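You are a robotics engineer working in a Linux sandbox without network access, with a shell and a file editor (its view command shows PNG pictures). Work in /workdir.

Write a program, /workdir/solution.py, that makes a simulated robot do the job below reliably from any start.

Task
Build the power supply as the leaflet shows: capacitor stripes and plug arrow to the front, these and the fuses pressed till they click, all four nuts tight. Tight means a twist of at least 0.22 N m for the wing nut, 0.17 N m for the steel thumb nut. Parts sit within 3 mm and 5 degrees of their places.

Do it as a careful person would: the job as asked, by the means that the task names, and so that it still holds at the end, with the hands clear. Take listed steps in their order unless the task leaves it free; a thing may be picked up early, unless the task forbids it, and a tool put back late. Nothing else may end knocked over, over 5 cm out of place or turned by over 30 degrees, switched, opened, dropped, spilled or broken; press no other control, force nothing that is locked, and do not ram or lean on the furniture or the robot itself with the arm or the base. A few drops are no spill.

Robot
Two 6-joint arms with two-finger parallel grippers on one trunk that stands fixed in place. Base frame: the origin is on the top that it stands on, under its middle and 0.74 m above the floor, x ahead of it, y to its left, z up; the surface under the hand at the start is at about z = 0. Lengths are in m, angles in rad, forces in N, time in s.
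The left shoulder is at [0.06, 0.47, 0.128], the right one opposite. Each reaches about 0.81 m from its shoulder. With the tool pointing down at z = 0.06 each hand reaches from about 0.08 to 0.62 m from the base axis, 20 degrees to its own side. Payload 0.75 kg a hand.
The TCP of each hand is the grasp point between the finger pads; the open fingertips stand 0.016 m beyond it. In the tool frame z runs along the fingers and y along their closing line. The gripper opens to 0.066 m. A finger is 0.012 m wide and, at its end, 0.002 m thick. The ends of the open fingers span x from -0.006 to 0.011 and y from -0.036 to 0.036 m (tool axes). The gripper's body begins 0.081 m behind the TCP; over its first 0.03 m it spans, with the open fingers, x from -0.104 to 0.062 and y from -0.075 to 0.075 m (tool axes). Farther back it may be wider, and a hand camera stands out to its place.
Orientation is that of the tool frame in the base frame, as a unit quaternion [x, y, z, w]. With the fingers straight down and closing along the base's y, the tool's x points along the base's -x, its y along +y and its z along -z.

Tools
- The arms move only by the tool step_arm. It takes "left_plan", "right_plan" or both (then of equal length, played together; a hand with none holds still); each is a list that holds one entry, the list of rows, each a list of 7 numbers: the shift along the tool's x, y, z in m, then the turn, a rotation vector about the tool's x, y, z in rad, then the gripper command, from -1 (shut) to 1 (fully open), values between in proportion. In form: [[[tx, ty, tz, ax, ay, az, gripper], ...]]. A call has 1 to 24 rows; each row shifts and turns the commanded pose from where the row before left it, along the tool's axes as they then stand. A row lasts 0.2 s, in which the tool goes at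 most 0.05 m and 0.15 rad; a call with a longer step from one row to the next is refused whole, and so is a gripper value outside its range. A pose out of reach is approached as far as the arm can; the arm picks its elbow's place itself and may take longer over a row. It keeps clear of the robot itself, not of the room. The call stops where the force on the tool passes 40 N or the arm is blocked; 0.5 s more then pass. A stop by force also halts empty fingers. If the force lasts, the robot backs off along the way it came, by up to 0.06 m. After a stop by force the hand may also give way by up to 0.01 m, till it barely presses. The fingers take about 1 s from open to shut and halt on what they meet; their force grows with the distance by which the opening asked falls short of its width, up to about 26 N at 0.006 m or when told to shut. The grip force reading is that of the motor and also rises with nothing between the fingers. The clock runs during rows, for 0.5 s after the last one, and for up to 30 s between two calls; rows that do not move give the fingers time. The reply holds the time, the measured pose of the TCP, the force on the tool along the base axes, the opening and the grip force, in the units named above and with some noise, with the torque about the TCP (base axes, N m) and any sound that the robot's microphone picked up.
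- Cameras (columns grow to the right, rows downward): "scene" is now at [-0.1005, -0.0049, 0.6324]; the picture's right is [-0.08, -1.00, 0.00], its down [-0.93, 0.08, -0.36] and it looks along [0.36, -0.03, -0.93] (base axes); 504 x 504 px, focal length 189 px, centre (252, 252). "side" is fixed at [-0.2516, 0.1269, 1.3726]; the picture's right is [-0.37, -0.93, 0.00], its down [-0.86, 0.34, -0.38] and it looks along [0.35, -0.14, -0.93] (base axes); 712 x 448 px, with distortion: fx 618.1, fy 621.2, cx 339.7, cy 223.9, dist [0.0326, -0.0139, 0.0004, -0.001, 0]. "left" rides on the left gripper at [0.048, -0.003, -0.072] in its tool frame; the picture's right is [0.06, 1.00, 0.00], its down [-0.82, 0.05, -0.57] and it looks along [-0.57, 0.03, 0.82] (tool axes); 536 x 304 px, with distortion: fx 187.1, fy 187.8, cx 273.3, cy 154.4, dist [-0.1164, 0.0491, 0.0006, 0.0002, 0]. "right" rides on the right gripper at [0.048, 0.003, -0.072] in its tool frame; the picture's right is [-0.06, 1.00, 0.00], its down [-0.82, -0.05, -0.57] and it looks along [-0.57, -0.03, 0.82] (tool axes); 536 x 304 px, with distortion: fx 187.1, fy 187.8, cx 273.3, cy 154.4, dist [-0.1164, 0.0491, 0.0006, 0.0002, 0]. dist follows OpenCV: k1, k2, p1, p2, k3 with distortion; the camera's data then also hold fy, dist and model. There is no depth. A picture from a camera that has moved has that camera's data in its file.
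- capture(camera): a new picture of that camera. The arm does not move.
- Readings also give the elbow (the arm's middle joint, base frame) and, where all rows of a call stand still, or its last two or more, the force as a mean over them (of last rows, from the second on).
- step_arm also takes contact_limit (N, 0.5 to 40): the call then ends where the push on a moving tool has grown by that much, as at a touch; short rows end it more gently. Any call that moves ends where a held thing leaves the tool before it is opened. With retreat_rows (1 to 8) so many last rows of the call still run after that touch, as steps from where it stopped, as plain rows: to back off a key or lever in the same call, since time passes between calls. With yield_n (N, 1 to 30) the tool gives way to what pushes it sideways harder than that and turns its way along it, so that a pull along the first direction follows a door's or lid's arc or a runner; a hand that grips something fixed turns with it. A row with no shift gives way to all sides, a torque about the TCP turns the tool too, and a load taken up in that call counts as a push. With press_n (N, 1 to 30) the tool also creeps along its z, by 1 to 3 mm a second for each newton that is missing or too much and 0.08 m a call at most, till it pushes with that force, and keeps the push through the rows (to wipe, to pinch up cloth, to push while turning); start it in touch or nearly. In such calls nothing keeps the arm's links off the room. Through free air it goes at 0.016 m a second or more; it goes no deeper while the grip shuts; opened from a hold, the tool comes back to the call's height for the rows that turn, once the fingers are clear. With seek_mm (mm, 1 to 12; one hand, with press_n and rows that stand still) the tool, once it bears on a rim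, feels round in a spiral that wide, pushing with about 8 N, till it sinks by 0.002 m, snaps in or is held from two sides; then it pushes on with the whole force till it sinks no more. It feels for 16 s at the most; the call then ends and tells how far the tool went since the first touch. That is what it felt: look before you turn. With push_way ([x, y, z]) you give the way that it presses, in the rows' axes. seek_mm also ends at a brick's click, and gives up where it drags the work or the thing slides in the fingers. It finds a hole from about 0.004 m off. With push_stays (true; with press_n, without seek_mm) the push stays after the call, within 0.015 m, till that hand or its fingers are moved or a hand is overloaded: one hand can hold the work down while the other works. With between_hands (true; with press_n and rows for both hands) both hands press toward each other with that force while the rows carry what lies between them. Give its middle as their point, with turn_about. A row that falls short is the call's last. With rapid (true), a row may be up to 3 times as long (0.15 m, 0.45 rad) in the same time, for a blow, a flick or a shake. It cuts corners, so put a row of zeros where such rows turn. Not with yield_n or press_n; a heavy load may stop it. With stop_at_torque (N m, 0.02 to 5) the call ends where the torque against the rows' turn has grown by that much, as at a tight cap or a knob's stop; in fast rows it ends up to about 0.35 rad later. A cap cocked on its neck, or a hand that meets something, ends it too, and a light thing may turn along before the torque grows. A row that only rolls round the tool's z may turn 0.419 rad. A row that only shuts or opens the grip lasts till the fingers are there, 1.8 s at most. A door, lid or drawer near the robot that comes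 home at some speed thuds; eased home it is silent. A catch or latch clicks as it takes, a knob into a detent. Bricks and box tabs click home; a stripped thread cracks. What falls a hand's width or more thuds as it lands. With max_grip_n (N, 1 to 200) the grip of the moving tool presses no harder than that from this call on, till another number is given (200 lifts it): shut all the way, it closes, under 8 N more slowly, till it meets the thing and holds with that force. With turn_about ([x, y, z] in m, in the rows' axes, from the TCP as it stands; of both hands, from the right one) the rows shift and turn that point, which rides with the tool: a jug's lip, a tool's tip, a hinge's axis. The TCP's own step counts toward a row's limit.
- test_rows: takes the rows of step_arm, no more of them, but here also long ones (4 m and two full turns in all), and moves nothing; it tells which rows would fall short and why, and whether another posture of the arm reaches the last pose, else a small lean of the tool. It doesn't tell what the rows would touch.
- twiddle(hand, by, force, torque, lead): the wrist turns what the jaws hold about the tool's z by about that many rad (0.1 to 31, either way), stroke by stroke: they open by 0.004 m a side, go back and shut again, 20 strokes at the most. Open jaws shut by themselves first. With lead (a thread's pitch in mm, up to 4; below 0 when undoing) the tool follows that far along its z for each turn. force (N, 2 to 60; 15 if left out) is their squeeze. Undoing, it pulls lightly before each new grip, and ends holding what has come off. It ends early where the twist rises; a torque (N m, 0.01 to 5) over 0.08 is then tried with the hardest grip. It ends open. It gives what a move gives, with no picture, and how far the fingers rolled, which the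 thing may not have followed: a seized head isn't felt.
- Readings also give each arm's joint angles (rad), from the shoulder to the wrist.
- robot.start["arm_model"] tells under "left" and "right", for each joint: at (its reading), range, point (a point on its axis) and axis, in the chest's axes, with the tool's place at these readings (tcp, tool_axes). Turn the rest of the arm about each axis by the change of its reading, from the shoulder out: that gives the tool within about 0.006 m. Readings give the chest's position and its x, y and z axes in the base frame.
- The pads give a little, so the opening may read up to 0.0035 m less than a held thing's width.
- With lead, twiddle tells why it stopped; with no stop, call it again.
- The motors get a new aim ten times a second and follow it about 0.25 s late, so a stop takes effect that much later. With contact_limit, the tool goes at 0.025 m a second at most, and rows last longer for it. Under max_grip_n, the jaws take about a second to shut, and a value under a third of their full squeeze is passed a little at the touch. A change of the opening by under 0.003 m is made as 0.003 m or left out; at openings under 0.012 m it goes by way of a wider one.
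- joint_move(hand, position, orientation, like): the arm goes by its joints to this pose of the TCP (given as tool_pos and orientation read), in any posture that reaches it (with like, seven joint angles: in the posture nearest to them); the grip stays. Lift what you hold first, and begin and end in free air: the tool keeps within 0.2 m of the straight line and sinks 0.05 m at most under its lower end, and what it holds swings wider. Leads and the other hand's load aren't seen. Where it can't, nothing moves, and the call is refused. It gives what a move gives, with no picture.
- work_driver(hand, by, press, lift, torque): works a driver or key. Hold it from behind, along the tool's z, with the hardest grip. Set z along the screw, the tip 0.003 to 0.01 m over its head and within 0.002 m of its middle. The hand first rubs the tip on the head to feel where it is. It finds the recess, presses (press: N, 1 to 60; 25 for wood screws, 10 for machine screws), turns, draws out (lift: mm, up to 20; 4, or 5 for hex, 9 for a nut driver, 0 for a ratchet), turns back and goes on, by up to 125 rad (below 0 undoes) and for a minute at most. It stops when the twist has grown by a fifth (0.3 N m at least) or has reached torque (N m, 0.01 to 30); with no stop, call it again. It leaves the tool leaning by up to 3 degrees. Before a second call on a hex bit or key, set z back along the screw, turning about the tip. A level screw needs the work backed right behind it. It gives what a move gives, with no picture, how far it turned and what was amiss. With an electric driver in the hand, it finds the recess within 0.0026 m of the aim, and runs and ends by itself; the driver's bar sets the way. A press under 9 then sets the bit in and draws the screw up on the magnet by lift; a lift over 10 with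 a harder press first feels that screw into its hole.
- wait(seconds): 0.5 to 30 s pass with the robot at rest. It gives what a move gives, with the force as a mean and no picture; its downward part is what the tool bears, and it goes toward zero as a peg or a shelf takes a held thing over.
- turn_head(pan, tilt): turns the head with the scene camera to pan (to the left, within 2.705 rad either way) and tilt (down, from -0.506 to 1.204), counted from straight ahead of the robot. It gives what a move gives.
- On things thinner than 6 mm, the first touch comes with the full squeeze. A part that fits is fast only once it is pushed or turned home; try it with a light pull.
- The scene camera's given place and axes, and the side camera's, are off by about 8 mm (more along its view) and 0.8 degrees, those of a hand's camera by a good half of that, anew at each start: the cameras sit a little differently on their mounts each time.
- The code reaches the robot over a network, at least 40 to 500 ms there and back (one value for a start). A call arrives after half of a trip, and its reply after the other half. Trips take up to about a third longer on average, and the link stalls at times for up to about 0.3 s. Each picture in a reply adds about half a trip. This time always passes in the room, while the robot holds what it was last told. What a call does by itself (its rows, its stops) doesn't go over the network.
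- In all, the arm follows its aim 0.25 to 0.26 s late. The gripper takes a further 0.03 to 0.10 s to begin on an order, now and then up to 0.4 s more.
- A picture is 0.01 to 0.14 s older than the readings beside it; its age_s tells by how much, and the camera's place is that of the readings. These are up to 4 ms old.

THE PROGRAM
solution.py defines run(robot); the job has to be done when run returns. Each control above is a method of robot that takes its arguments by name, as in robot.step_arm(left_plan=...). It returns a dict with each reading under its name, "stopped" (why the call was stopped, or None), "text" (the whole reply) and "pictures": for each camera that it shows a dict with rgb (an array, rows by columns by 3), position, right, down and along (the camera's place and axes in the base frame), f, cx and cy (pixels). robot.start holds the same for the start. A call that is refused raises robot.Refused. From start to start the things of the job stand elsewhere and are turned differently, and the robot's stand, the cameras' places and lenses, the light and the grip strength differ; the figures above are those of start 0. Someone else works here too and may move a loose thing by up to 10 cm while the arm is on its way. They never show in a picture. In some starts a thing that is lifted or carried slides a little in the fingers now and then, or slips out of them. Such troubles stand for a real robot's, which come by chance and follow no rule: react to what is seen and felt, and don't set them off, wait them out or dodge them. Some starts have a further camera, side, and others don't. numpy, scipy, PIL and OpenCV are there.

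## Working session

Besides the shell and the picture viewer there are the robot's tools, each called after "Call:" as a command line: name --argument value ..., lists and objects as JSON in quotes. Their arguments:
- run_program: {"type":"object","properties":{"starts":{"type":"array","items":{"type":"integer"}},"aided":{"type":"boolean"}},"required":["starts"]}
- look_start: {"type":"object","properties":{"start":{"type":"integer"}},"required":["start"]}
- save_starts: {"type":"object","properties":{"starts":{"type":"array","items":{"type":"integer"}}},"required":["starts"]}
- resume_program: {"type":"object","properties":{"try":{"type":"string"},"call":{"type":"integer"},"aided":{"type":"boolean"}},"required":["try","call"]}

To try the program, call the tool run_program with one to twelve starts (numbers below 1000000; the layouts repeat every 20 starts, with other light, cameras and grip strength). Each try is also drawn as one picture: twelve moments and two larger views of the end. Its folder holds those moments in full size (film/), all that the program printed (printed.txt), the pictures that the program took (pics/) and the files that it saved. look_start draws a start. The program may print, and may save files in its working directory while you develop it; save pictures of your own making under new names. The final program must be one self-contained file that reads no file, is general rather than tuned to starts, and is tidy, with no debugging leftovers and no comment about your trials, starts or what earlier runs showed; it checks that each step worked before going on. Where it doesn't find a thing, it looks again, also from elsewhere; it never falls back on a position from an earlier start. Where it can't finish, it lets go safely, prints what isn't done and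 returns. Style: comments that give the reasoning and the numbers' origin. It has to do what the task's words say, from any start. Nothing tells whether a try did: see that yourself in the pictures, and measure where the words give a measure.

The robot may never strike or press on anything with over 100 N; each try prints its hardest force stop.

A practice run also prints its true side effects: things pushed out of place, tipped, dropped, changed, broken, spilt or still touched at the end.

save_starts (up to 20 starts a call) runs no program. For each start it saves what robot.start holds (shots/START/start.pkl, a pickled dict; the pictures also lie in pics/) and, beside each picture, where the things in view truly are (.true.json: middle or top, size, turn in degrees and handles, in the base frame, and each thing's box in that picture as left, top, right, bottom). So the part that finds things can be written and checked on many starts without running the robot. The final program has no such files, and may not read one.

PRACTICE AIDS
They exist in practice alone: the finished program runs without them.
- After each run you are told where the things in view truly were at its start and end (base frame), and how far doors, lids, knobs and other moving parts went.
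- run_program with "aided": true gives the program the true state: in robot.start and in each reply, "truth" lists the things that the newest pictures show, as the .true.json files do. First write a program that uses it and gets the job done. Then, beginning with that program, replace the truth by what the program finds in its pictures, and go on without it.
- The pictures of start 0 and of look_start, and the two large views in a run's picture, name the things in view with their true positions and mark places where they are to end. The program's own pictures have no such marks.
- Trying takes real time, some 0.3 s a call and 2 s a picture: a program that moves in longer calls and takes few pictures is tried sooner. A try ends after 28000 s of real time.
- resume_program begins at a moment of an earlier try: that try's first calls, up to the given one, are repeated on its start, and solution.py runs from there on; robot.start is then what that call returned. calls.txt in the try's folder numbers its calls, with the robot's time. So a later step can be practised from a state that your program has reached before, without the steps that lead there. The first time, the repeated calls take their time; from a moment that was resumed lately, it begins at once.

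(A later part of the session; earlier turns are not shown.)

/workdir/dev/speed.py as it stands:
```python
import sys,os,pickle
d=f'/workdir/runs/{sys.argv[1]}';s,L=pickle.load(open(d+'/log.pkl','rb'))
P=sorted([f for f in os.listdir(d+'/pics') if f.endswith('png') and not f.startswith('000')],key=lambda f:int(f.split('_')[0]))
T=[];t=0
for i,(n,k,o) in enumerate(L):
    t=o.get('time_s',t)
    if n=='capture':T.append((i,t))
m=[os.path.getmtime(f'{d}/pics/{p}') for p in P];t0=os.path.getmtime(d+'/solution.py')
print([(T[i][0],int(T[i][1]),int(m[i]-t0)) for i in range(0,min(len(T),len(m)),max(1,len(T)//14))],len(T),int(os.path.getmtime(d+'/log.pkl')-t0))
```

Call:
run_program --starts '[6,7,8,9,10,11,12,13,14,15,16,17]' --aided true

```text
start 6: the program ran to its end; ended at 1037 s after 689 calls; force stops 0; side effects: none; picture: runs/015_start6/film.png
truly, at the start (base frame, m): red rubber pad middle [0.327, 0.235, 0.016], turned -90.0 degrees; ring transformer middle [0.203, 0.24, 0.019], turned -90.0 degrees; clamp disc middle [0.32, 0.323, 0.016], turned -90.0 degrees; red rubber pad middle [0.327, 0.153, 0.016], turned -90.0 degrees; ring transformer middle [0.203, 0.153, 0.019], turned -90.0 degrees; clamp disc middle [0.21, 0.323, 0.016], turned -90.0 degrees; white spacer middle [0.28, -0.175, 0.012], turned -90.0 degrees; white spacer middle [0.235, -0.175, 0.012], turned -90.0 degrees; white spacer middle [0.28, -0.223, 0.012], turned -90.0 degrees; white spacer middle [0.235, -0.223, 0.012], turned -90.0 degrees; regulator board middle [0.307, -0.33, 0.031], turned -90.0 degrees; wing nut middle [0.268, 0.277, 0.014], turned -78.0 degrees; wing nut middle [0.268, 0.195, 0.014], turned -103.0 degrees; steel thumb nut middle [0.185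, -0.173, 0.012], turned -90.0 degrees; steel thumb nut middle [0.185, -0.227, 0.012], turned -90.0 degrees; blue capacitor middle [0.337, -0.173, 0.025], turned -55.0 degrees
truly, at the end (base frame, m): red rubber pad middle [0.228, 0.057, 0.015], turned -89.0 degrees; ring transformer middle [0.301, 0.056, 0.031], turned -90.0 degrees; clamp disc middle [0.229, 0.057, 0.046], turned -78.0 degrees; red rubber pad middle [0.301, 0.057, 0.015], turned -89.0 degrees; ring transformer middle [0.229, 0.056, 0.031], turned -89.0 degrees; clamp disc middle [0.302, 0.056, 0.046], turned -89.0 degrees; white spacer middle [0.319, -0.002, 0.021], turned -73.0 degrees; white spacer middle [0.212, -0.002, 0.021], turned -104.0 degrees; white spacer middle [0.213, -0.108, 0.021], turned -89.0 degrees; white spacer middle [0.319, -0.107, 0.021], turned -89.0 degrees; regulator board middle [0.266, -0.055, 0.044], turned -90.0 degrees; wing nut middle [0.302, 0.057, 0.056], turned 66.0 degrees; wing nut middle [0.228, 0.056, 0.056], turned -124.0 degrees; steel thumb nut middle [0.319, -0.107, 0.037], turned 99.0 degrees; steel thumb nut middle [0.213, -0.002, 0.037], turned 116.0 degrees; blue capacitor middle [0.296, -0.077, 0.05], turned -90.0 degrees
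The power supply is built.
end 689 1037.1 69

start 7: the program ran to its end; ended at 1314 s after 789 calls; force stops 0; side effects: none; picture: runs/015_start7/film.png
truly, at the start (base frame, m): red rubber pad middle [0.327, 0.235, 0.016], turned -90.0 degrees; ring transformer middle [0.203, 0.24, 0.019], turned -90.0 degrees; clamp disc middle [0.32, 0.323, 0.016], turned -90.0 degrees; red rubber pad middle [0.327, 0.153, 0.016], turned -90.0 degrees; ring transformer middle [0.203, 0.153, 0.019], turned -90.0 degrees; clamp disc middle [0.21, 0.323, 0.016], turned -90.0 degrees; white spacer middle [0.28, -0.175, 0.012], turned -90.0 degrees; white spacer middle [0.235, -0.175, 0.012], turned -90.0 degrees; white spacer middle [0.28, -0.223, 0.012], turned -90.0 degrees; white spacer middle [0.235, -0.223, 0.012], turned -90.0 degrees; regulator board middle [0.307, -0.33, 0.031], turned -90.0 degrees; wing nut middle [0.268, 0.277, 0.014], turned -78.0 degrees; wing nut middle [0.268, 0.195, 0.014], turned -103.0 degrees; steel thumb nut middle [0.185, -0.173, 0.012], turned -90.0 degrees; steel thumb nut middle [0.185, -0.227, 0.012], turned -90.0 degrees; blue capacitor middle [0.337, -0.173, 0.025], turned -55.0 degrees
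truly, at the end (base frame, m): red rubber pad middle [0.229, 0.056, 0.015], turned -90.0 degrees; ring transformer middle [0.303, 0.056, 0.031], turned -91.0 degrees; clamp disc middle [0.229, 0.056, 0.046], turned -91.0 degrees; red rubber pad middle [0.302, 0.055, 0.015], turned -90.0 degrees; ring transformer middle [0.229, 0.057, 0.031], turned -91.0 degrees; clamp disc middle [0.301, 0.056, 0.046], turned -91.0 degrees; white spacer middle [0.212, -0.001, 0.021], turned -90.0 degrees; white spacer middle [0.318, -0.108, 0.021], turned -90.0 degrees; white spacer middle [0.212, -0.107, 0.021], turned -90.0 degrees; white spacer middle [0.318, -0.002, 0.021], turned -29.0 degrees; regulator board middle [0.266, -0.055, 0.044], turned -90.0 degrees; wing nut middle [0.302, 0.056, 0.056], turned 82.0 degrees; wing nut middle [0.228, 0.056, 0.056], turned -121.0 degrees; steel thumb nut middle [0.318, -0.108, 0.037], turned 119.0 degrees; steel thumb nut middle [0.212, -0.002, 0.037], turned 131.0 degrees; blue capacitor middle [0.296, -0.077, 0.05], turned -90.0 degrees
Trying again: the spacer did not go down to its seat
The power supply is built.
end 789 1314.1 80

start 8: the program ran to its end; ended at 1303 s after 679 calls; force stops 0; side effects: none; picture: runs/015_start8/film.png
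truly, at the start (base frame, m): red rubber pad middle [0.327, 0.235, 0.016], turned -90.0 degrees; ring transformer middle [0.203, 0.24, 0.019], turned -90.0 degrees; clamp disc middle [0.32, 0.323, 0.016], turned -90.0 degrees; red rubber pad middle [0.327, 0.153, 0.016], turned -90.0 degrees; ring transformer middle [0.203, 0.153, 0.019], turned -90.0 degrees; clamp disc middle [0.21, 0.323, 0.016], turned -90.0 degrees; white spacer middle [0.28, -0.175, 0.012], turned -90.0 degrees; white spacer middle [0.235, -0.175, 0.012], turned -90.0 degrees; white spacer middle [0.28, -0.223, 0.012], turned -90.0 degrees; white spacer middle [0.235, -0.223, 0.012], turned -90.0 degrees; regulator board middle [0.307, -0.33, 0.031], turned -90.0 degrees; wing nut middle [0.268, 0.277, 0.014], turned -78.0 degrees; wing nut middle [0.268, 0.195, 0.014], turned -103.0 degrees; steel thumb nut middle [0.185, -0.173, 0.012], turned -90.0 degrees; steel thumb nut middle [0.185, -0.227, 0.012], turned -90.0 degrees; blue capacitor middle [0.337, -0.173, 0.025], turned -55.0 degrees
truly, at the end (base frame, m): red rubber pad middle [0.228, 0.054, 0.015], turned -92.0 degrees; ring transformer middle [0.301, 0.056, 0.031], turned -91.0 degrees; clamp disc middle [0.228, 0.056, 0.046], turned -91.0 degrees; red rubber pad middle [0.302, 0.055, 0.015], turned -91.0 degrees; ring transformer middle [0.228, 0.054, 0.031], turned -91.0 degrees; clamp disc middle [0.301, 0.056, 0.046], turned -68.0 degrees; white spacer middle [0.317, -0.109, 0.021], turned -91.0 degrees; white spacer middle [0.317, -0.003, 0.021], turned -91.0 degrees; white spacer middle [0.211, -0.108, 0.021], turned -90.0 degrees; white spacer middle [0.212, -0.003, 0.021], turned -46.0 degrees; regulator board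 middle [0.265, -0.056, 0.044], turned -90.0 degrees; wing nut middle [0.302, 0.055, 0.056], turned 63.0 degrees; wing nut middle [0.228, 0.055, 0.056], turned -114.0 degrees; steel thumb nut middle [0.318, -0.109, 0.037], turned 101.0 degrees; steel thumb nut middle [0.212, -0.003, 0.037], turned 116.0 degrees; blue capacitor middle [0.295, -0.078, 0.05], turned -89.0 degrees
The power supply is built.
end 679 1302.9 72

start 9: the program ran to its end; ended at 1213 s after 737 calls; force stops 0; side effects: none; picture: runs/015_start9/film.png
truly, at the start (base frame, m): red rubber pad middle [0.327, 0.235, 0.016], turned -90.0 degrees; ring transformer middle [0.203, 0.24, 0.019], turned -90.0 degrees; clamp disc middle [0.32, 0.323, 0.016], turned -90.0 degrees; red rubber pad middle [0.327, 0.153, 0.016], turned -90.0 degrees; ring transformer middle [0.203, 0.153, 0.019], turned -90.0 degrees; clamp disc middle [0.21, 0.323, 0.016], turned -90.0 degrees; white spacer middle [0.28, -0.175, 0.012], turned -90.0 degrees; white spacer middle [0.235, -0.175, 0.012], turned -90.0 degrees; white spacer middle [0.28, -0.223, 0.012], turned -90.0 degrees; white spacer middle [0.235, -0.223, 0.012], turned -90.0 degrees; regulator board middle [0.307, -0.33, 0.031], turned -90.0 degrees; wing nut middle [0.268, 0.277, 0.014], turned -78.0 degrees; wing nut middle [0.268, 0.195, 0.014], turned -103.0 degrees; steel thumb nut middle [0.185, -0.173, 0.012], turned -90.0 degrees; steel thumb nut middle [0.185, -0.227, 0.012], turned -90.0 degrees; blue capacitor middle [0.337, -0.173, 0.025], turned -55.0 degrees
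truly, at the end (base frame, m): red rubber pad middle [0.303, 0.056, 0.015], turned -90.0 degrees; ring transformer middle [0.229, 0.055, 0.031], turned -89.0 degrees; clamp disc middle [0.302, 0.056, 0.046], turned -90.0 degrees; red rubber pad middle [0.229, 0.056, 0.015], turned -89.0 degrees; ring transformer middle [0.302, 0.056, 0.031], turned -90.0 degrees; clamp disc middle [0.229, 0.056, 0.046], turned -89.0 degrees; white spacer middle [0.212, -0.003, 0.021], turned -45.0 degrees; white spacer middle [0.319, -0.002, 0.021], turned -75.0 degrees; white spacer middle [0.319, -0.108, 0.021], turned -91.0 degrees; white spacer middle [0.212, -0.108, 0.021], turned -90.0 degrees; regulator board middle [0.266, -0.055, 0.044], turned -90.0 degrees; wing nut middle [0.302, 0.056, 0.056], turned 62.0 degrees; wing nut middle [0.228, 0.056, 0.056], turned -115.0 degrees; steel thumb nut middle [0.319, -0.108, 0.037], turned 102.0 degrees; steel thumb nut middle [0.212, -0.002, 0.037], turned 116.0 degrees; blue capacitor middle [0.296, -0.077, 0.05], turned -89.0 degrees
The power supply is built.
end 737 1213.0 73

start 10: the program ran to its end; ended at 1208 s after 769 calls; force stops 0; side effects: none; picture: runs/015_start10/film.png
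truly, at the start (base frame, m): red rubber pad middle [0.327, 0.235, 0.016], turned -90.0 degrees; ring transformer middle [0.203, 0.24, 0.019], turned -90.0 degrees; clamp disc middle [0.32, 0.323, 0.016], turned -90.0 degrees; red rubber pad middle [0.327, 0.153, 0.016], turned -90.0 degrees; ring transformer middle [0.203, 0.153, 0.019], turned -90.0 degrees; clamp disc middle [0.21, 0.323, 0.016], turned -90.0 degrees; white spacer middle [0.28, -0.175, 0.012], turned -90.0 degrees; white spacer middle [0.235, -0.175, 0.012], turned -90.0 degrees; white spacer middle [0.28, -0.223, 0.012], turned -90.0 degrees; white spacer middle [0.235, -0.223, 0.012], turned -90.0 degrees; regulator board middle [0.307, -0.33, 0.031], turned -90.0 degrees; wing nut middle [0.268, 0.277, 0.014], turned -78.0 degrees; wing nut middle [0.268, 0.195, 0.014], turned -103.0 degrees; steel thumb nut middle [0.185, -0.173, 0.012], turned -90.0 degrees; steel thumb nut middle [0.185, -0.227, 0.012], turned -90.0 degrees; blue capacitor middle [0.337, -0.173, 0.025], turned -55.0 degrees
truly, at the end (base frame, m): red rubber pad middle [0.228, 0.054, 0.015], turned -90.0 degrees; ring transformer middle [0.228, 0.055, 0.031], turned -90.0 degrees; clamp disc middle [0.228, 0.055, 0.046], turned -90.0 degrees; red rubber pad middle [0.301, 0.053, 0.015], turned -90.0 degrees; ring transformer middle [0.301, 0.054, 0.031], turned -90.0 degrees; clamp disc middle [0.301, 0.054, 0.046], turned -90.0 degrees; white spacer middle [0.211, -0.003, 0.021], turned -105.0 degrees; white spacer middle [0.317, -0.004, 0.021], turned -77.0 degrees; white spacer middle [0.211, -0.11, 0.021], turned -89.0 degrees; white spacer middle [0.317, -0.109, 0.021], turned -91.0 degrees; regulator board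 middle [0.264, -0.056, 0.044], turned -90.0 degrees; wing nut middle [0.301, 0.054, 0.056], turned 69.0 degrees; wing nut middle [0.227, 0.054, 0.056], turned -112.0 degrees; steel thumb nut middle [0.317, -0.11, 0.037], turned 106.0 degrees; steel thumb nut middle [0.211, -0.004, 0.037], turned 117.0 degrees; blue capacitor middle [0.294, -0.078, 0.05], turned -90.0 degrees
Trying again: the thumb nut is no longer where it was
Trying again: the fingers missed the fuse
The power supply is built.
end 769 1208.2 78

start 11: the program ran to its end; ended at 1155 s after 765 calls; force stops 0; side effects: none; picture: runs/015_start11/film.png
truly, at the start (base frame, m): red rubber pad middle [0.327, 0.235, 0.016], turned -90.0 degrees; ring transformer middle [0.203, 0.24, 0.019], turned -90.0 degrees; clamp disc middle [0.32, 0.323, 0.016], turned -90.0 degrees; red rubber pad middle [0.327, 0.153, 0.016], turned -90.0 degrees; ring transformer middle [0.203, 0.153, 0.019], turned -90.0 degrees; clamp disc middle [0.21, 0.323, 0.016], turned -90.0 degrees; white spacer middle [0.28, -0.175, 0.012], turned -90.0 degrees; white spacer middle [0.235, -0.175, 0.012], turned -90.0 degrees; white spacer middle [0.28, -0.223, 0.012], turned -90.0 degrees; white spacer middle [0.235, -0.223, 0.012], turned -90.0 degrees; regulator board middle [0.307, -0.33, 0.031], turned -90.0 degrees; wing nut middle [0.268, 0.277, 0.014], turned -78.0 degrees; wing nut middle [0.268, 0.195, 0.014], turned -103.0 degrees; steel thumb nut middle [0.185, -0.173, 0.012], turned -90.0 degrees; steel thumb nut middle [0.185, -0.227, 0.012], turned -90.0 degrees; blue capacitor middle [0.337, -0.173, 0.025], turned -55.0 degrees
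truly, at the end (base frame, m): red rubber pad middle [0.228, 0.056, 0.015], turned -91.0 degrees; ring transformer middle [0.301, 0.056, 0.031], turned -91.0 degrees; clamp disc middle [0.228, 0.055, 0.046], turned -93.0 degrees; red rubber pad middle [0.301, 0.057, 0.015], turned -91.0 degrees; ring transformer middle [0.228, 0.055, 0.031], turned -91.0 degrees; clamp disc middle [0.302, 0.056, 0.046], turned -101.0 degrees; white spacer middle [0.212, -0.002, 0.021], turned -105.0 degrees; white spacer middle [0.318, -0.002, 0.021], turned -75.0 degrees; white spacer middle [0.318, -0.108, 0.021], turned -90.0 degrees; white spacer middle [0.212, -0.108, 0.021], turned -90.0 degrees; regulator board middle [0.265, -0.055, 0.044], turned -90.0 degrees; wing nut middle [0.302, 0.056, 0.056], turned 50.0 degrees; wing nut middle [0.228, 0.056, 0.056], turned -110.0 degrees; steel thumb nut middle [0.318, -0.108, 0.037], turned 88.0 degrees; steel thumb nut middle [0.212, -0.002, 0.037], turned 141.0 degrees; blue capacitor middle [0.294, -0.077, 0.05], turned -90.0 degrees
The power supply is built.
end 765 1155.2 77

start 12: the program ran to its end; ended at 1523 s after 874 calls; force stops 0; side effects: none; picture: runs/015_start12/film.png
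truly, at the start (base frame, m): red rubber pad middle [0.327, 0.235, 0.016], turned -90.0 degrees; ring transformer middle [0.203, 0.24, 0.019], turned -90.0 degrees; clamp disc middle [0.32, 0.323, 0.016], turned -90.0 degrees; red rubber pad middle [0.327, 0.153, 0.016], turned -90.0 degrees; ring transformer middle [0.203, 0.153, 0.019], turned -90.0 degrees; clamp disc middle [0.21, 0.323, 0.016], turned -90.0 degrees; white spacer middle [0.28, -0.175, 0.012], turned -90.0 degrees; white spacer middle [0.235, -0.175, 0.012], turned -90.0 degrees; white spacer middle [0.28, -0.223, 0.012], turned -90.0 degrees; white spacer middle [0.235, -0.223, 0.012], turned -90.0 degrees; regulator board middle [0.307, -0.33, 0.031], turned -90.0 degrees; wing nut middle [0.268, 0.277, 0.014], turned -78.0 degrees; wing nut middle [0.268, 0.195, 0.014], turned -103.0 degrees; steel thumb nut middle [0.185, -0.173, 0.012], turned -90.0 degrees; steel thumb nut middle [0.185, -0.227, 0.012], turned -90.0 degrees; blue capacitor middle [0.337, -0.173, 0.025], turned -55.0 degrees
truly, at the end (base frame, m): red rubber pad middle [0.229, 0.056, 0.015], turned -90.0 degrees; ring transformer middle [0.302, 0.055, 0.031], turned -90.0 degrees; clamp disc middle [0.229, 0.056, 0.046], turned -98.0 degrees; red rubber pad middle [0.301, 0.056, 0.015], turned -89.0 degrees; ring transformer middle [0.229, 0.056, 0.031], turned -90.0 degrees; clamp disc middle [0.301, 0.057, 0.046], turned -90.0 degrees; white spacer middle [0.213, -0.108, 0.021], turned -89.0 degrees; white spacer middle [0.213, -0.002, 0.021], turned -105.0 degrees; white spacer middle [0.318, -0.002, 0.021], turned -75.0 degrees; white spacer middle [0.319, -0.108, 0.021], turned -90.0 degrees; regulator board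 middle [0.265, -0.056, 0.044], turned -90.0 degrees; wing nut middle [0.302, 0.056, 0.056], turned 79.0 degrees; wing nut middle [0.228, 0.056, 0.056], turned -122.0 degrees; steel thumb nut middle [0.212, -0.002, 0.037], turned 116.0 degrees; steel thumb nut middle [0.319, -0.108, 0.037], turned 101.0 degrees; blue capacitor middle [0.295, -0.078, 0.05], turned -89.0 degrees
Trying again: the fuse did not click
Trying again: the fuse did not go down to its seat
The power supply is built.
end 874 1522.4 81

start 13: the program ran to its end; ended at 1118 s after 700 calls; force stops 0; side effects: none; picture: runs/015_start13/film.png
truly, at the start (base frame, m): red rubber pad middle [0.327, 0.235, 0.016], turned -90.0 degrees; ring transformer middle [0.203, 0.24, 0.019], turned -90.0 degrees; clamp disc middle [0.32, 0.323, 0.016], turned -90.0 degrees; red rubber pad middle [0.327, 0.153, 0.016], turned -90.0 degrees; ring transformer middle [0.203, 0.153, 0.019], turned -90.0 degrees; clamp disc middle [0.21, 0.323, 0.016], turned -90.0 degrees; white spacer middle [0.28, -0.175, 0.012], turned -90.0 degrees; white spacer middle [0.235, -0.175, 0.012], turned -90.0 degrees; white spacer middle [0.28, -0.223, 0.012], turned -90.0 degrees; white spacer middle [0.235, -0.223, 0.012], turned -90.0 degrees; regulator board middle [0.307, -0.33, 0.031], turned -90.0 degrees; wing nut middle [0.268, 0.277, 0.014], turned -78.0 degrees; wing nut middle [0.268, 0.195, 0.014], turned -103.0 degrees; steel thumb nut middle [0.185, -0.173, 0.012], turned -90.0 degrees; steel thumb nut middle [0.185, -0.227, 0.012], turned -90.0 degrees; blue capacitor middle [0.337, -0.173, 0.025], turned -55.0 degrees
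truly, at the end (base frame, m): red rubber pad middle [0.229, 0.056, 0.015], turned -90.0 degrees; ring transformer middle [0.301, 0.057, 0.031], turned -91.0 degrees; clamp disc middle [0.228, 0.056, 0.046], turned -75.0 degrees; red rubber pad middle [0.302, 0.057, 0.015], turned -90.0 degrees; ring transformer middle [0.229, 0.057, 0.031], turned -90.0 degrees; clamp disc middle [0.301, 0.057, 0.046], turned -90.0 degrees; white spacer middle [0.212, -0.107, 0.021], turned -90.0 degrees; white spacer middle [0.318, -0.002, 0.021], turned -73.0 degrees; white spacer middle [0.212, -0.002, 0.021], turned -86.0 degrees; white spacer middle [0.318, -0.107, 0.021], turned -90.0 degrees; regulator board middle [0.264, -0.055, 0.044], turned -90.0 degrees; wing nut middle [0.302, 0.056, 0.056], turned 82.0 degrees; wing nut middle [0.228, 0.056, 0.056], turned -115.0 degrees; steel thumb nut middle [0.212, -0.002, 0.037], turned 115.0 degrees; steel thumb nut middle [0.318, -0.108, 0.037], turned 101.0 degrees; blue capacitor middle [0.294, -0.077, 0.05], turned -90.0 degrees
The power supply is built.
end 700 1117.8 74

start 14: the program ran to its end; ended at 1421 s after 713 calls; force stops 0; side effects: none; picture: runs/015_start14/film.png
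truly, at the start (base frame, m): red rubber pad middle [0.327, 0.235, 0.016], turned -90.0 degrees; ring transformer middle [0.203, 0.24, 0.019], turned -90.0 degrees; clamp disc middle [0.32, 0.323, 0.016], turned -90.0 degrees; red rubber pad middle [0.327, 0.153, 0.016], turned -90.0 degrees; ring transformer middle [0.203, 0.153, 0.019], turned -90.0 degrees; clamp disc middle [0.21, 0.323, 0.016], turned -90.0 degrees; white spacer middle [0.28, -0.175, 0.012], turned -90.0 degrees; white spacer middle [0.235, -0.175, 0.012], turned -90.0 degrees; white spacer middle [0.28, -0.223, 0.012], turned -90.0 degrees; white spacer middle [0.235, -0.223, 0.012], turned -90.0 degrees; regulator board middle [0.307, -0.33, 0.031], turned -90.0 degrees; wing nut middle [0.268, 0.277, 0.014], turned -78.0 degrees; wing nut middle [0.268, 0.195, 0.014], turned -103.0 degrees; steel thumb nut middle [0.185, -0.173, 0.012], turned -90.0 degrees; steel thumb nut middle [0.185, -0.227, 0.012], turned -90.0 degrees; blue capacitor middle [0.337, -0.173, 0.025], turned -55.0 degrees
truly, at the end (base frame, m): red rubber pad middle [0.229, 0.055, 0.015], turned -90.0 degrees; ring transformer middle [0.301, 0.056, 0.031], turned -90.0 degrees; clamp disc middle [0.228, 0.056, 0.046], turned -91.0 degrees; red rubber pad middle [0.302, 0.055, 0.015], turned -90.0 degrees; ring transformer middle [0.228, 0.056, 0.031], turned -90.0 degrees; clamp disc middle [0.301, 0.056, 0.046], turned -90.0 degrees; white spacer middle [0.212, -0.003, 0.021], turned -106.0 degrees; white spacer middle [0.318, -0.108, 0.021], turned -90.0 degrees; white spacer middle [0.318, -0.003, 0.021], turned -75.0 degrees; white spacer middle [0.212, -0.109, 0.021], turned -90.0 degrees; regulator board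 middle [0.264, -0.056, 0.044], turned -90.0 degrees; wing nut middle [0.302, 0.055, 0.056], turned 69.0 degrees; wing nut middle [0.228, 0.056, 0.056], turned -117.0 degrees; steel thumb nut middle [0.318, -0.109, 0.037], turned 101.0 degrees; steel thumb nut middle [0.212, -0.002, 0.037], turned 116.0 degrees; blue capacitor middle [0.294, -0.078, 0.05], turned -90.0 degrees
The power supply is built.
end 713 1420.8 77

start 15: the program ran to its end; ended at 1059 s after 722 calls; force stops 0; side effects: none; picture: runs/015_start15/film.png
truly, at the start (base frame, m): red rubber pad middle [0.327, 0.235, 0.016], turned -90.0 degrees; ring transformer middle [0.203, 0.24, 0.019], turned -90.0 degrees; clamp disc middle [0.32, 0.323, 0.016], turned -90.0 degrees; red rubber pad middle [0.327, 0.153, 0.016], turned -90.0 degrees; ring transformer middle [0.203, 0.153, 0.019], turned -90.0 degrees; clamp disc middle [0.21, 0.323, 0.016], turned -90.0 degrees; white spacer middle [0.28, -0.175, 0.012], turned -90.0 degrees; white spacer middle [0.235, -0.175, 0.012], turned -90.0 degrees; white spacer middle [0.28, -0.223, 0.012], turned -90.0 degrees; white spacer middle [0.235, -0.223, 0.012], turned -90.0 degrees; regulator board middle [0.307, -0.33, 0.031], turned -90.0 degrees; wing nut middle [0.268, 0.277, 0.014], turned -78.0 degrees; wing nut middle [0.268, 0.195, 0.014], turned -103.0 degrees; steel thumb nut middle [0.185, -0.173, 0.012], turned -90.0 degrees; steel thumb nut middle [0.185, -0.227, 0.012], turned -90.0 degrees; blue capacitor middle [0.337, -0.173, 0.025], turned -55.0 degrees
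truly, at the end (base frame, m): red rubber pad middle [0.229, 0.057, 0.015], turned -89.0 degrees; ring transformer middle [0.229, 0.056, 0.031], turned -89.0 degrees; clamp disc middle [0.228, 0.057, 0.046], turned -89.0 degrees; red rubber pad middle [0.302, 0.056, 0.015], turned -89.0 degrees; ring transformer middle [0.303, 0.056, 0.031], turned -89.0 degrees; clamp disc middle [0.302, 0.056, 0.046], turned -89.0 degrees; white spacer middle [0.318, -0.107, 0.021], turned -89.0 degrees; white spacer middle [0.212, -0.107, 0.021], turned -89.0 degrees; white spacer middle [0.212, -0.002, 0.021], turned -81.0 degrees; white spacer middle [0.318, -0.002, 0.021], turned -74.0 degrees; regulator board middle [0.265, -0.054, 0.044], turned -90.0 degrees; wing nut middle [0.228, 0.057, 0.056], turned 65.0 degrees; wing nut middle [0.302, 0.057, 0.056], turned -101.0 degrees; steel thumb nut middle [0.212, -0.001, 0.037], turned 116.0 degrees; steel thumb nut middle [0.318, -0.107, 0.037], turned 108.0 degrees; blue capacitor middle [0.295, -0.077, 0.05], turned -90.0 degrees
The power supply is built.
end 722 1059.1 77

start 16: the program ran to its end; ended at 1154 s after 696 calls; force stops 0; side effects: none; picture: runs/015_start16/film.png
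truly, at the start (base frame, m): red rubber pad middle [0.327, 0.235, 0.016], turned -90.0 degrees; ring transformer middle [0.203, 0.24, 0.019], turned -90.0 degrees; clamp disc middle [0.32, 0.323, 0.016], turned -90.0 degrees; red rubber pad middle [0.327, 0.153, 0.016], turned -90.0 degrees; ring transformer middle [0.203, 0.153, 0.019], turned -90.0 degrees; clamp disc middle [0.21, 0.323, 0.016], turned -90.0 degrees; white spacer middle [0.28, -0.175, 0.012], turned -90.0 degrees; white spacer middle [0.235, -0.175, 0.012], turned -90.0 degrees; white spacer middle [0.28, -0.223, 0.012], turned -90.0 degrees; white spacer middle [0.235, -0.223, 0.012], turned -90.0 degrees; regulator board middle [0.307, -0.33, 0.031], turned -90.0 degrees; wing nut middle [0.268, 0.277, 0.014], turned -78.0 degrees; wing nut middle [0.268, 0.195, 0.014], turned -103.0 degrees; steel thumb nut middle [0.185, -0.173, 0.012], turned -90.0 degrees; steel thumb nut middle [0.185, -0.227, 0.012], turned -90.0 degrees; blue capacitor middle [0.337, -0.173, 0.025], turned -55.0 degrees
truly, at the end (base frame, m): red rubber pad middle [0.228, 0.057, 0.015], turned -90.0 degrees; ring transformer middle [0.302, 0.056, 0.031], turned -90.0 degrees; clamp disc middle [0.302, 0.057, 0.046], turned -90.0 degrees; red rubber pad middle [0.302, 0.056, 0.015], turned -90.0 degrees; ring transformer middle [0.23, 0.056, 0.031], turned -90.0 degrees; clamp disc middle [0.229, 0.057, 0.046], turned -110.0 degrees; white spacer middle [0.213, -0.002, 0.021], turned -105.0 degrees; white spacer middle [0.318, -0.001, 0.021], turned -74.0 degrees; white spacer middle [0.319, -0.107, 0.021], turned -90.0 degrees; white spacer middle [0.212, -0.108, 0.021], turned -90.0 degrees; regulator board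 middle [0.266, -0.054, 0.044], turned -90.0 degrees; wing nut middle [0.302, 0.057, 0.056], turned 68.0 degrees; wing nut middle [0.228, 0.057, 0.056], turned -118.0 degrees; steel thumb nut middle [0.319, -0.107, 0.037], turned 85.0 degrees; steel thumb nut middle [0.213, -0.001, 0.037], turned 117.0 degrees; blue capacitor middle [0.296, -0.076, 0.05], turned -90.0 degrees
The power supply is built.
end 696 1154.2 74

start 17: the program ran to its end; ended at 854 s after 476 calls; force stops 0; side effects: none; picture: runs/015_start17/film.png
truly, at the start (base frame, m): red rubber pad middle [0.327, 0.235, 0.016], turned -90.0 degrees; ring transformer middle [0.203, 0.24, 0.019], turned -90.0 degrees; clamp disc middle [0.32, 0.323, 0.016], turned -90.0 degrees; red rubber pad middle [0.327, 0.153, 0.016], turned -90.0 degrees; ring transformer middle [0.203, 0.153, 0.019], turned -90.0 degrees; clamp disc middle [0.21, 0.323, 0.016], turned -90.0 degrees; white spacer middle [0.28, -0.175, 0.012], turned -90.0 degrees; white spacer middle [0.235, -0.175, 0.012], turned -90.0 degrees; white spacer middle [0.28, -0.223, 0.012], turned -90.0 degrees; white spacer middle [0.235, -0.223, 0.012], turned -90.0 degrees; regulator board middle [0.307, -0.33, 0.031], turned -90.0 degrees; wing nut middle [0.268, 0.277, 0.014], turned -78.0 degrees; wing nut middle [0.268, 0.195, 0.014], turned -103.0 degrees; steel thumb nut middle [0.185, -0.173, 0.012], turned -90.0 degrees; steel thumb nut middle [0.185, -0.227, 0.012], turned -90.0 degrees; blue capacitor middle [0.337, -0.173, 0.025], turned -55.0 degrees
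truly, at the end (base frame, m): red rubber pad middle [0.229, 0.059, 0.015], turned -90.0 degrees; ring transformer middle [0.302, 0.058, 0.031], turned -90.0 degrees; clamp disc middle [0.229, 0.058, 0.046], turned -90.0 degrees; red rubber pad middle [0.302, 0.057, 0.015], turned -90.0 degrees; ring transformer middle [0.229, 0.057, 0.031], turned -90.0 degrees; clamp disc middle [0.303, 0.057, 0.046], turned -88.0 degrees; white spacer middle [0.212, -0.001, 0.021], turned -100.0 degrees; white spacer middle [0.319, -0.001, 0.021], turned -87.0 degrees; white spacer middle [0.318, -0.106, 0.021], turned -89.0 degrees; white spacer middle [0.212, -0.106, 0.021], turned -89.0 degrees; regulator board middle [0.284, -0.25, 0.045], turned -96.0 degrees; wing nut middle [0.303, 0.058, 0.056], turned 51.0 degrees; wing nut middle [0.229, 0.058, 0.056], turned -115.0 degrees; steel thumb nut middle [0.185, -0.173, 0.012], turned -90.0 degrees; steel thumb nut middle [0.185, -0.227, 0.012], turned -90.0 degrees; blue capacitor middle [0.337, -0.173, 0.025], turned -55.0 degrees
Trying again: the hand was stopped on its way (stopped in row 8 (right hand): the held thing left the tool; the commanded pose is now the measured one)
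Stopped: the board was not found. Not done: board, thumb nut, thumb nut, fuse, fuse, capacitor, capacitor, plug.
end 476 853.9 72
```

```bash
cd /workdir && mkdir -p keep && cp -r src keep/src_015
for i in 6 12 17; do python3 dev/speed.py 015_start$i | sed 's/.*\] //'; done; for i in 6 7 8 9 10 11 12 13 14 15 16 17; do echo "-- $i"; grep -E "MISHAP|FIND|MISGRIP|heard: [^s]|left the tool" runs/015_start$i/said.txt | cut -c1-140; done; sed -n '/===== board/,$p' runs/015_start17/said.txt | head -14 | cut -c1-150
```

```text
184 4053
226 6153
142 2786
-- 6
-- 7
[436 734s] MISHAP the spacer did not go down to its seat
[459 771s] FIND spacer [ 299.95 -152.67    4.13] [ 299.75 -152.88    4.88]
-- 8
-- 9
-- 10
[560 878s] MISHAP the thumb nut is no longer where it was
[570 893s] FIND thumb nut [ 185.85 -171.4     4.94] [ 185.89 -172.02    4.89]
[666 1060s] MISHAP the fingers missed the fuse
[676 1074s] FIND fuse [ 183.4  -285.33   16.03] [ 183.84 -285.5    15.92]
-- 11
-- 12
[666 1202s] MISHAP the fuse did not click
[746 1313s] MISHAP the fuse did not go down to its seat
[768 1352s] FIND fuse [ 199.31 -161.85   11.18] [ 200.91 -161.91    8.13]
-- 13
-- 14
-- 15
-- 16
-- 17
[430 763s]    >> stopped in row 8 (right hand): the held thing left the tool; the commanded pose is now the measured one
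[430 763s] MISHAP the hand was stopped on its way (stopped in row 8 (right hand): the held thing left the tool; the commanded pose is now th
[441 780s] FIND board [ 281.81 -183.28   56.55] False
[449 796s] FIND board [ 247.22 -209.39  116.  ] False
[457 812s] FIND board [ 238.  -341.8  184. ] False
[466 830s] FIND board [247.22 185.35 116.  ] False
[474 847s] FIND board [238.  316.1 184. ] False
[419 744s] ===== board
[422 749s]   confirm True 0.57
[422 749s]   approach 0 [  1.    -1.51 -39.16]
[424 753s]   approach 1 [0.93 1.82 0.3 ]
[424 753s]   confirm True 0.52
[426 755s]   taken True 47.3 [-0.01  0.   27.99] [ 0.12 -0.06 27.96]
[428 758s]   height board 0.0 0.55 0.55
[428 758s]   lifted True 47.3 [ 0.06 -0.09 28.05] [ 0.06 -0.24 -0.1 ]
[430 763s]    >> stopped in row 8 (right hand): the held thing left the tool; the commanded pose is now the measured one
[430 763s] MISHAP the hand was stopped on its way (stopped in row 8 (right hand): the held thing left the tool; the commanded pose is now the measured
[431 765s] free hand 0.0
[441 780s] FIND board [ 281.81 -183.28   56.55] False
[449 796s] FIND board [ 247.22 -209.39  116.  ] False
[457 812s] FIND board [ 238.  -341.8  184. ] False
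```

View /workdir/runs/015_start17/film.png

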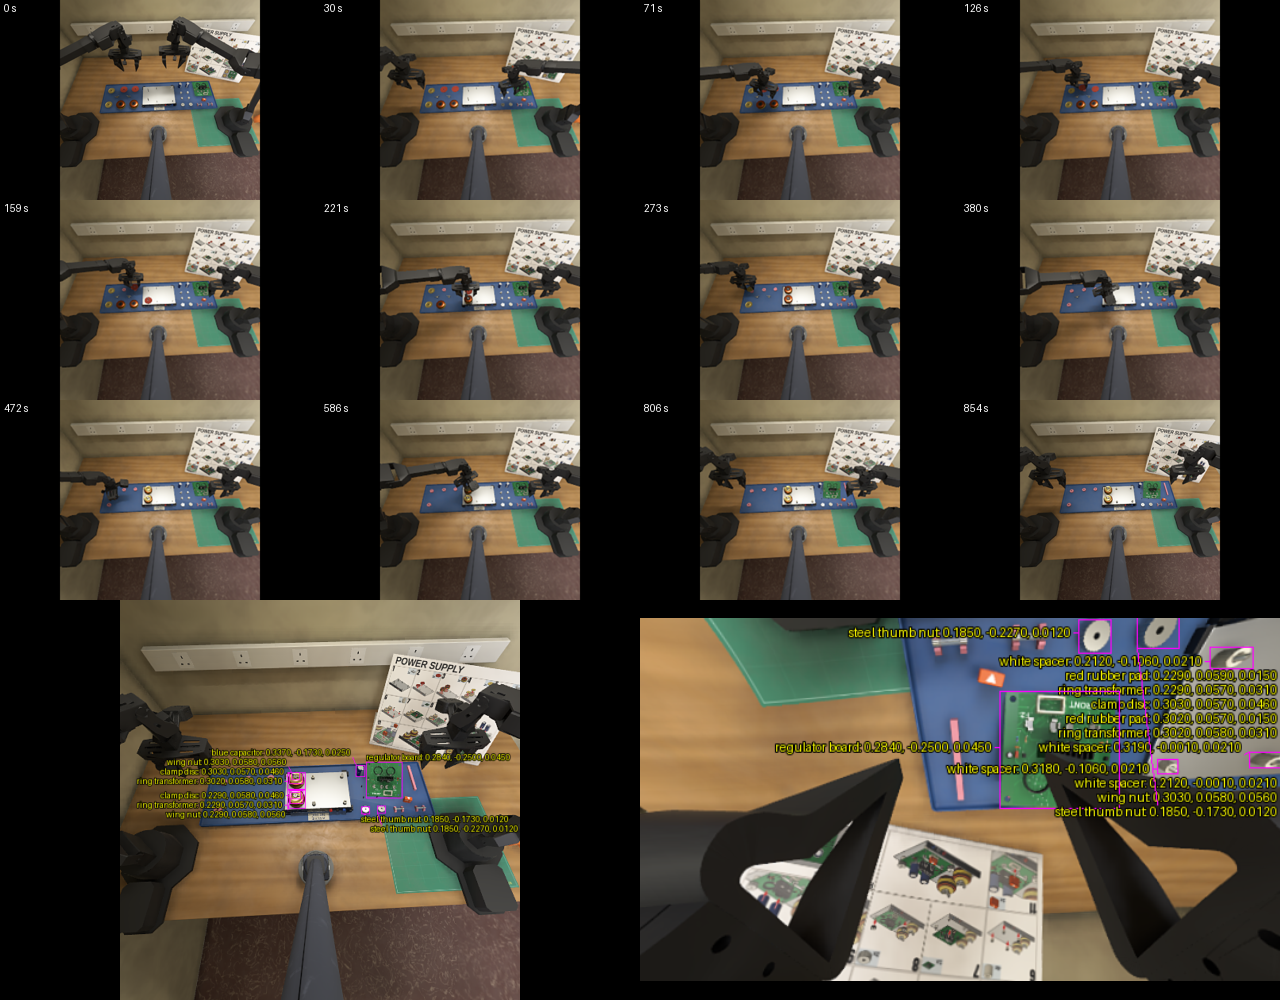

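```bash
cd /workdir && wc -l src/*.py 2>/dev/null; ls; ls dev
```

```text
   80 src/a_base.py
   68 src/b_shape.py
  217 src/c_kinds.py
   88 src/d_view.py
  253 src/e_arm.py
  271 src/f_world.py
  129 src/g_bench.py
  276 src/h_hands.py
  295 src/i_job.py
   17 src/z_run.py
 1694 total
dev
keep
pics
runs
shots
solution.py
src
start0
states
A3.pkl
ba.py
base0.py
build.py
calls.py
crops.py
geofit.py
joints.py
kin0.py
mock.py
mont.py
off.py
ortho.py
replay.py
snap.py
speed.py
state.py
sub.py
surv.py
tail.py
```

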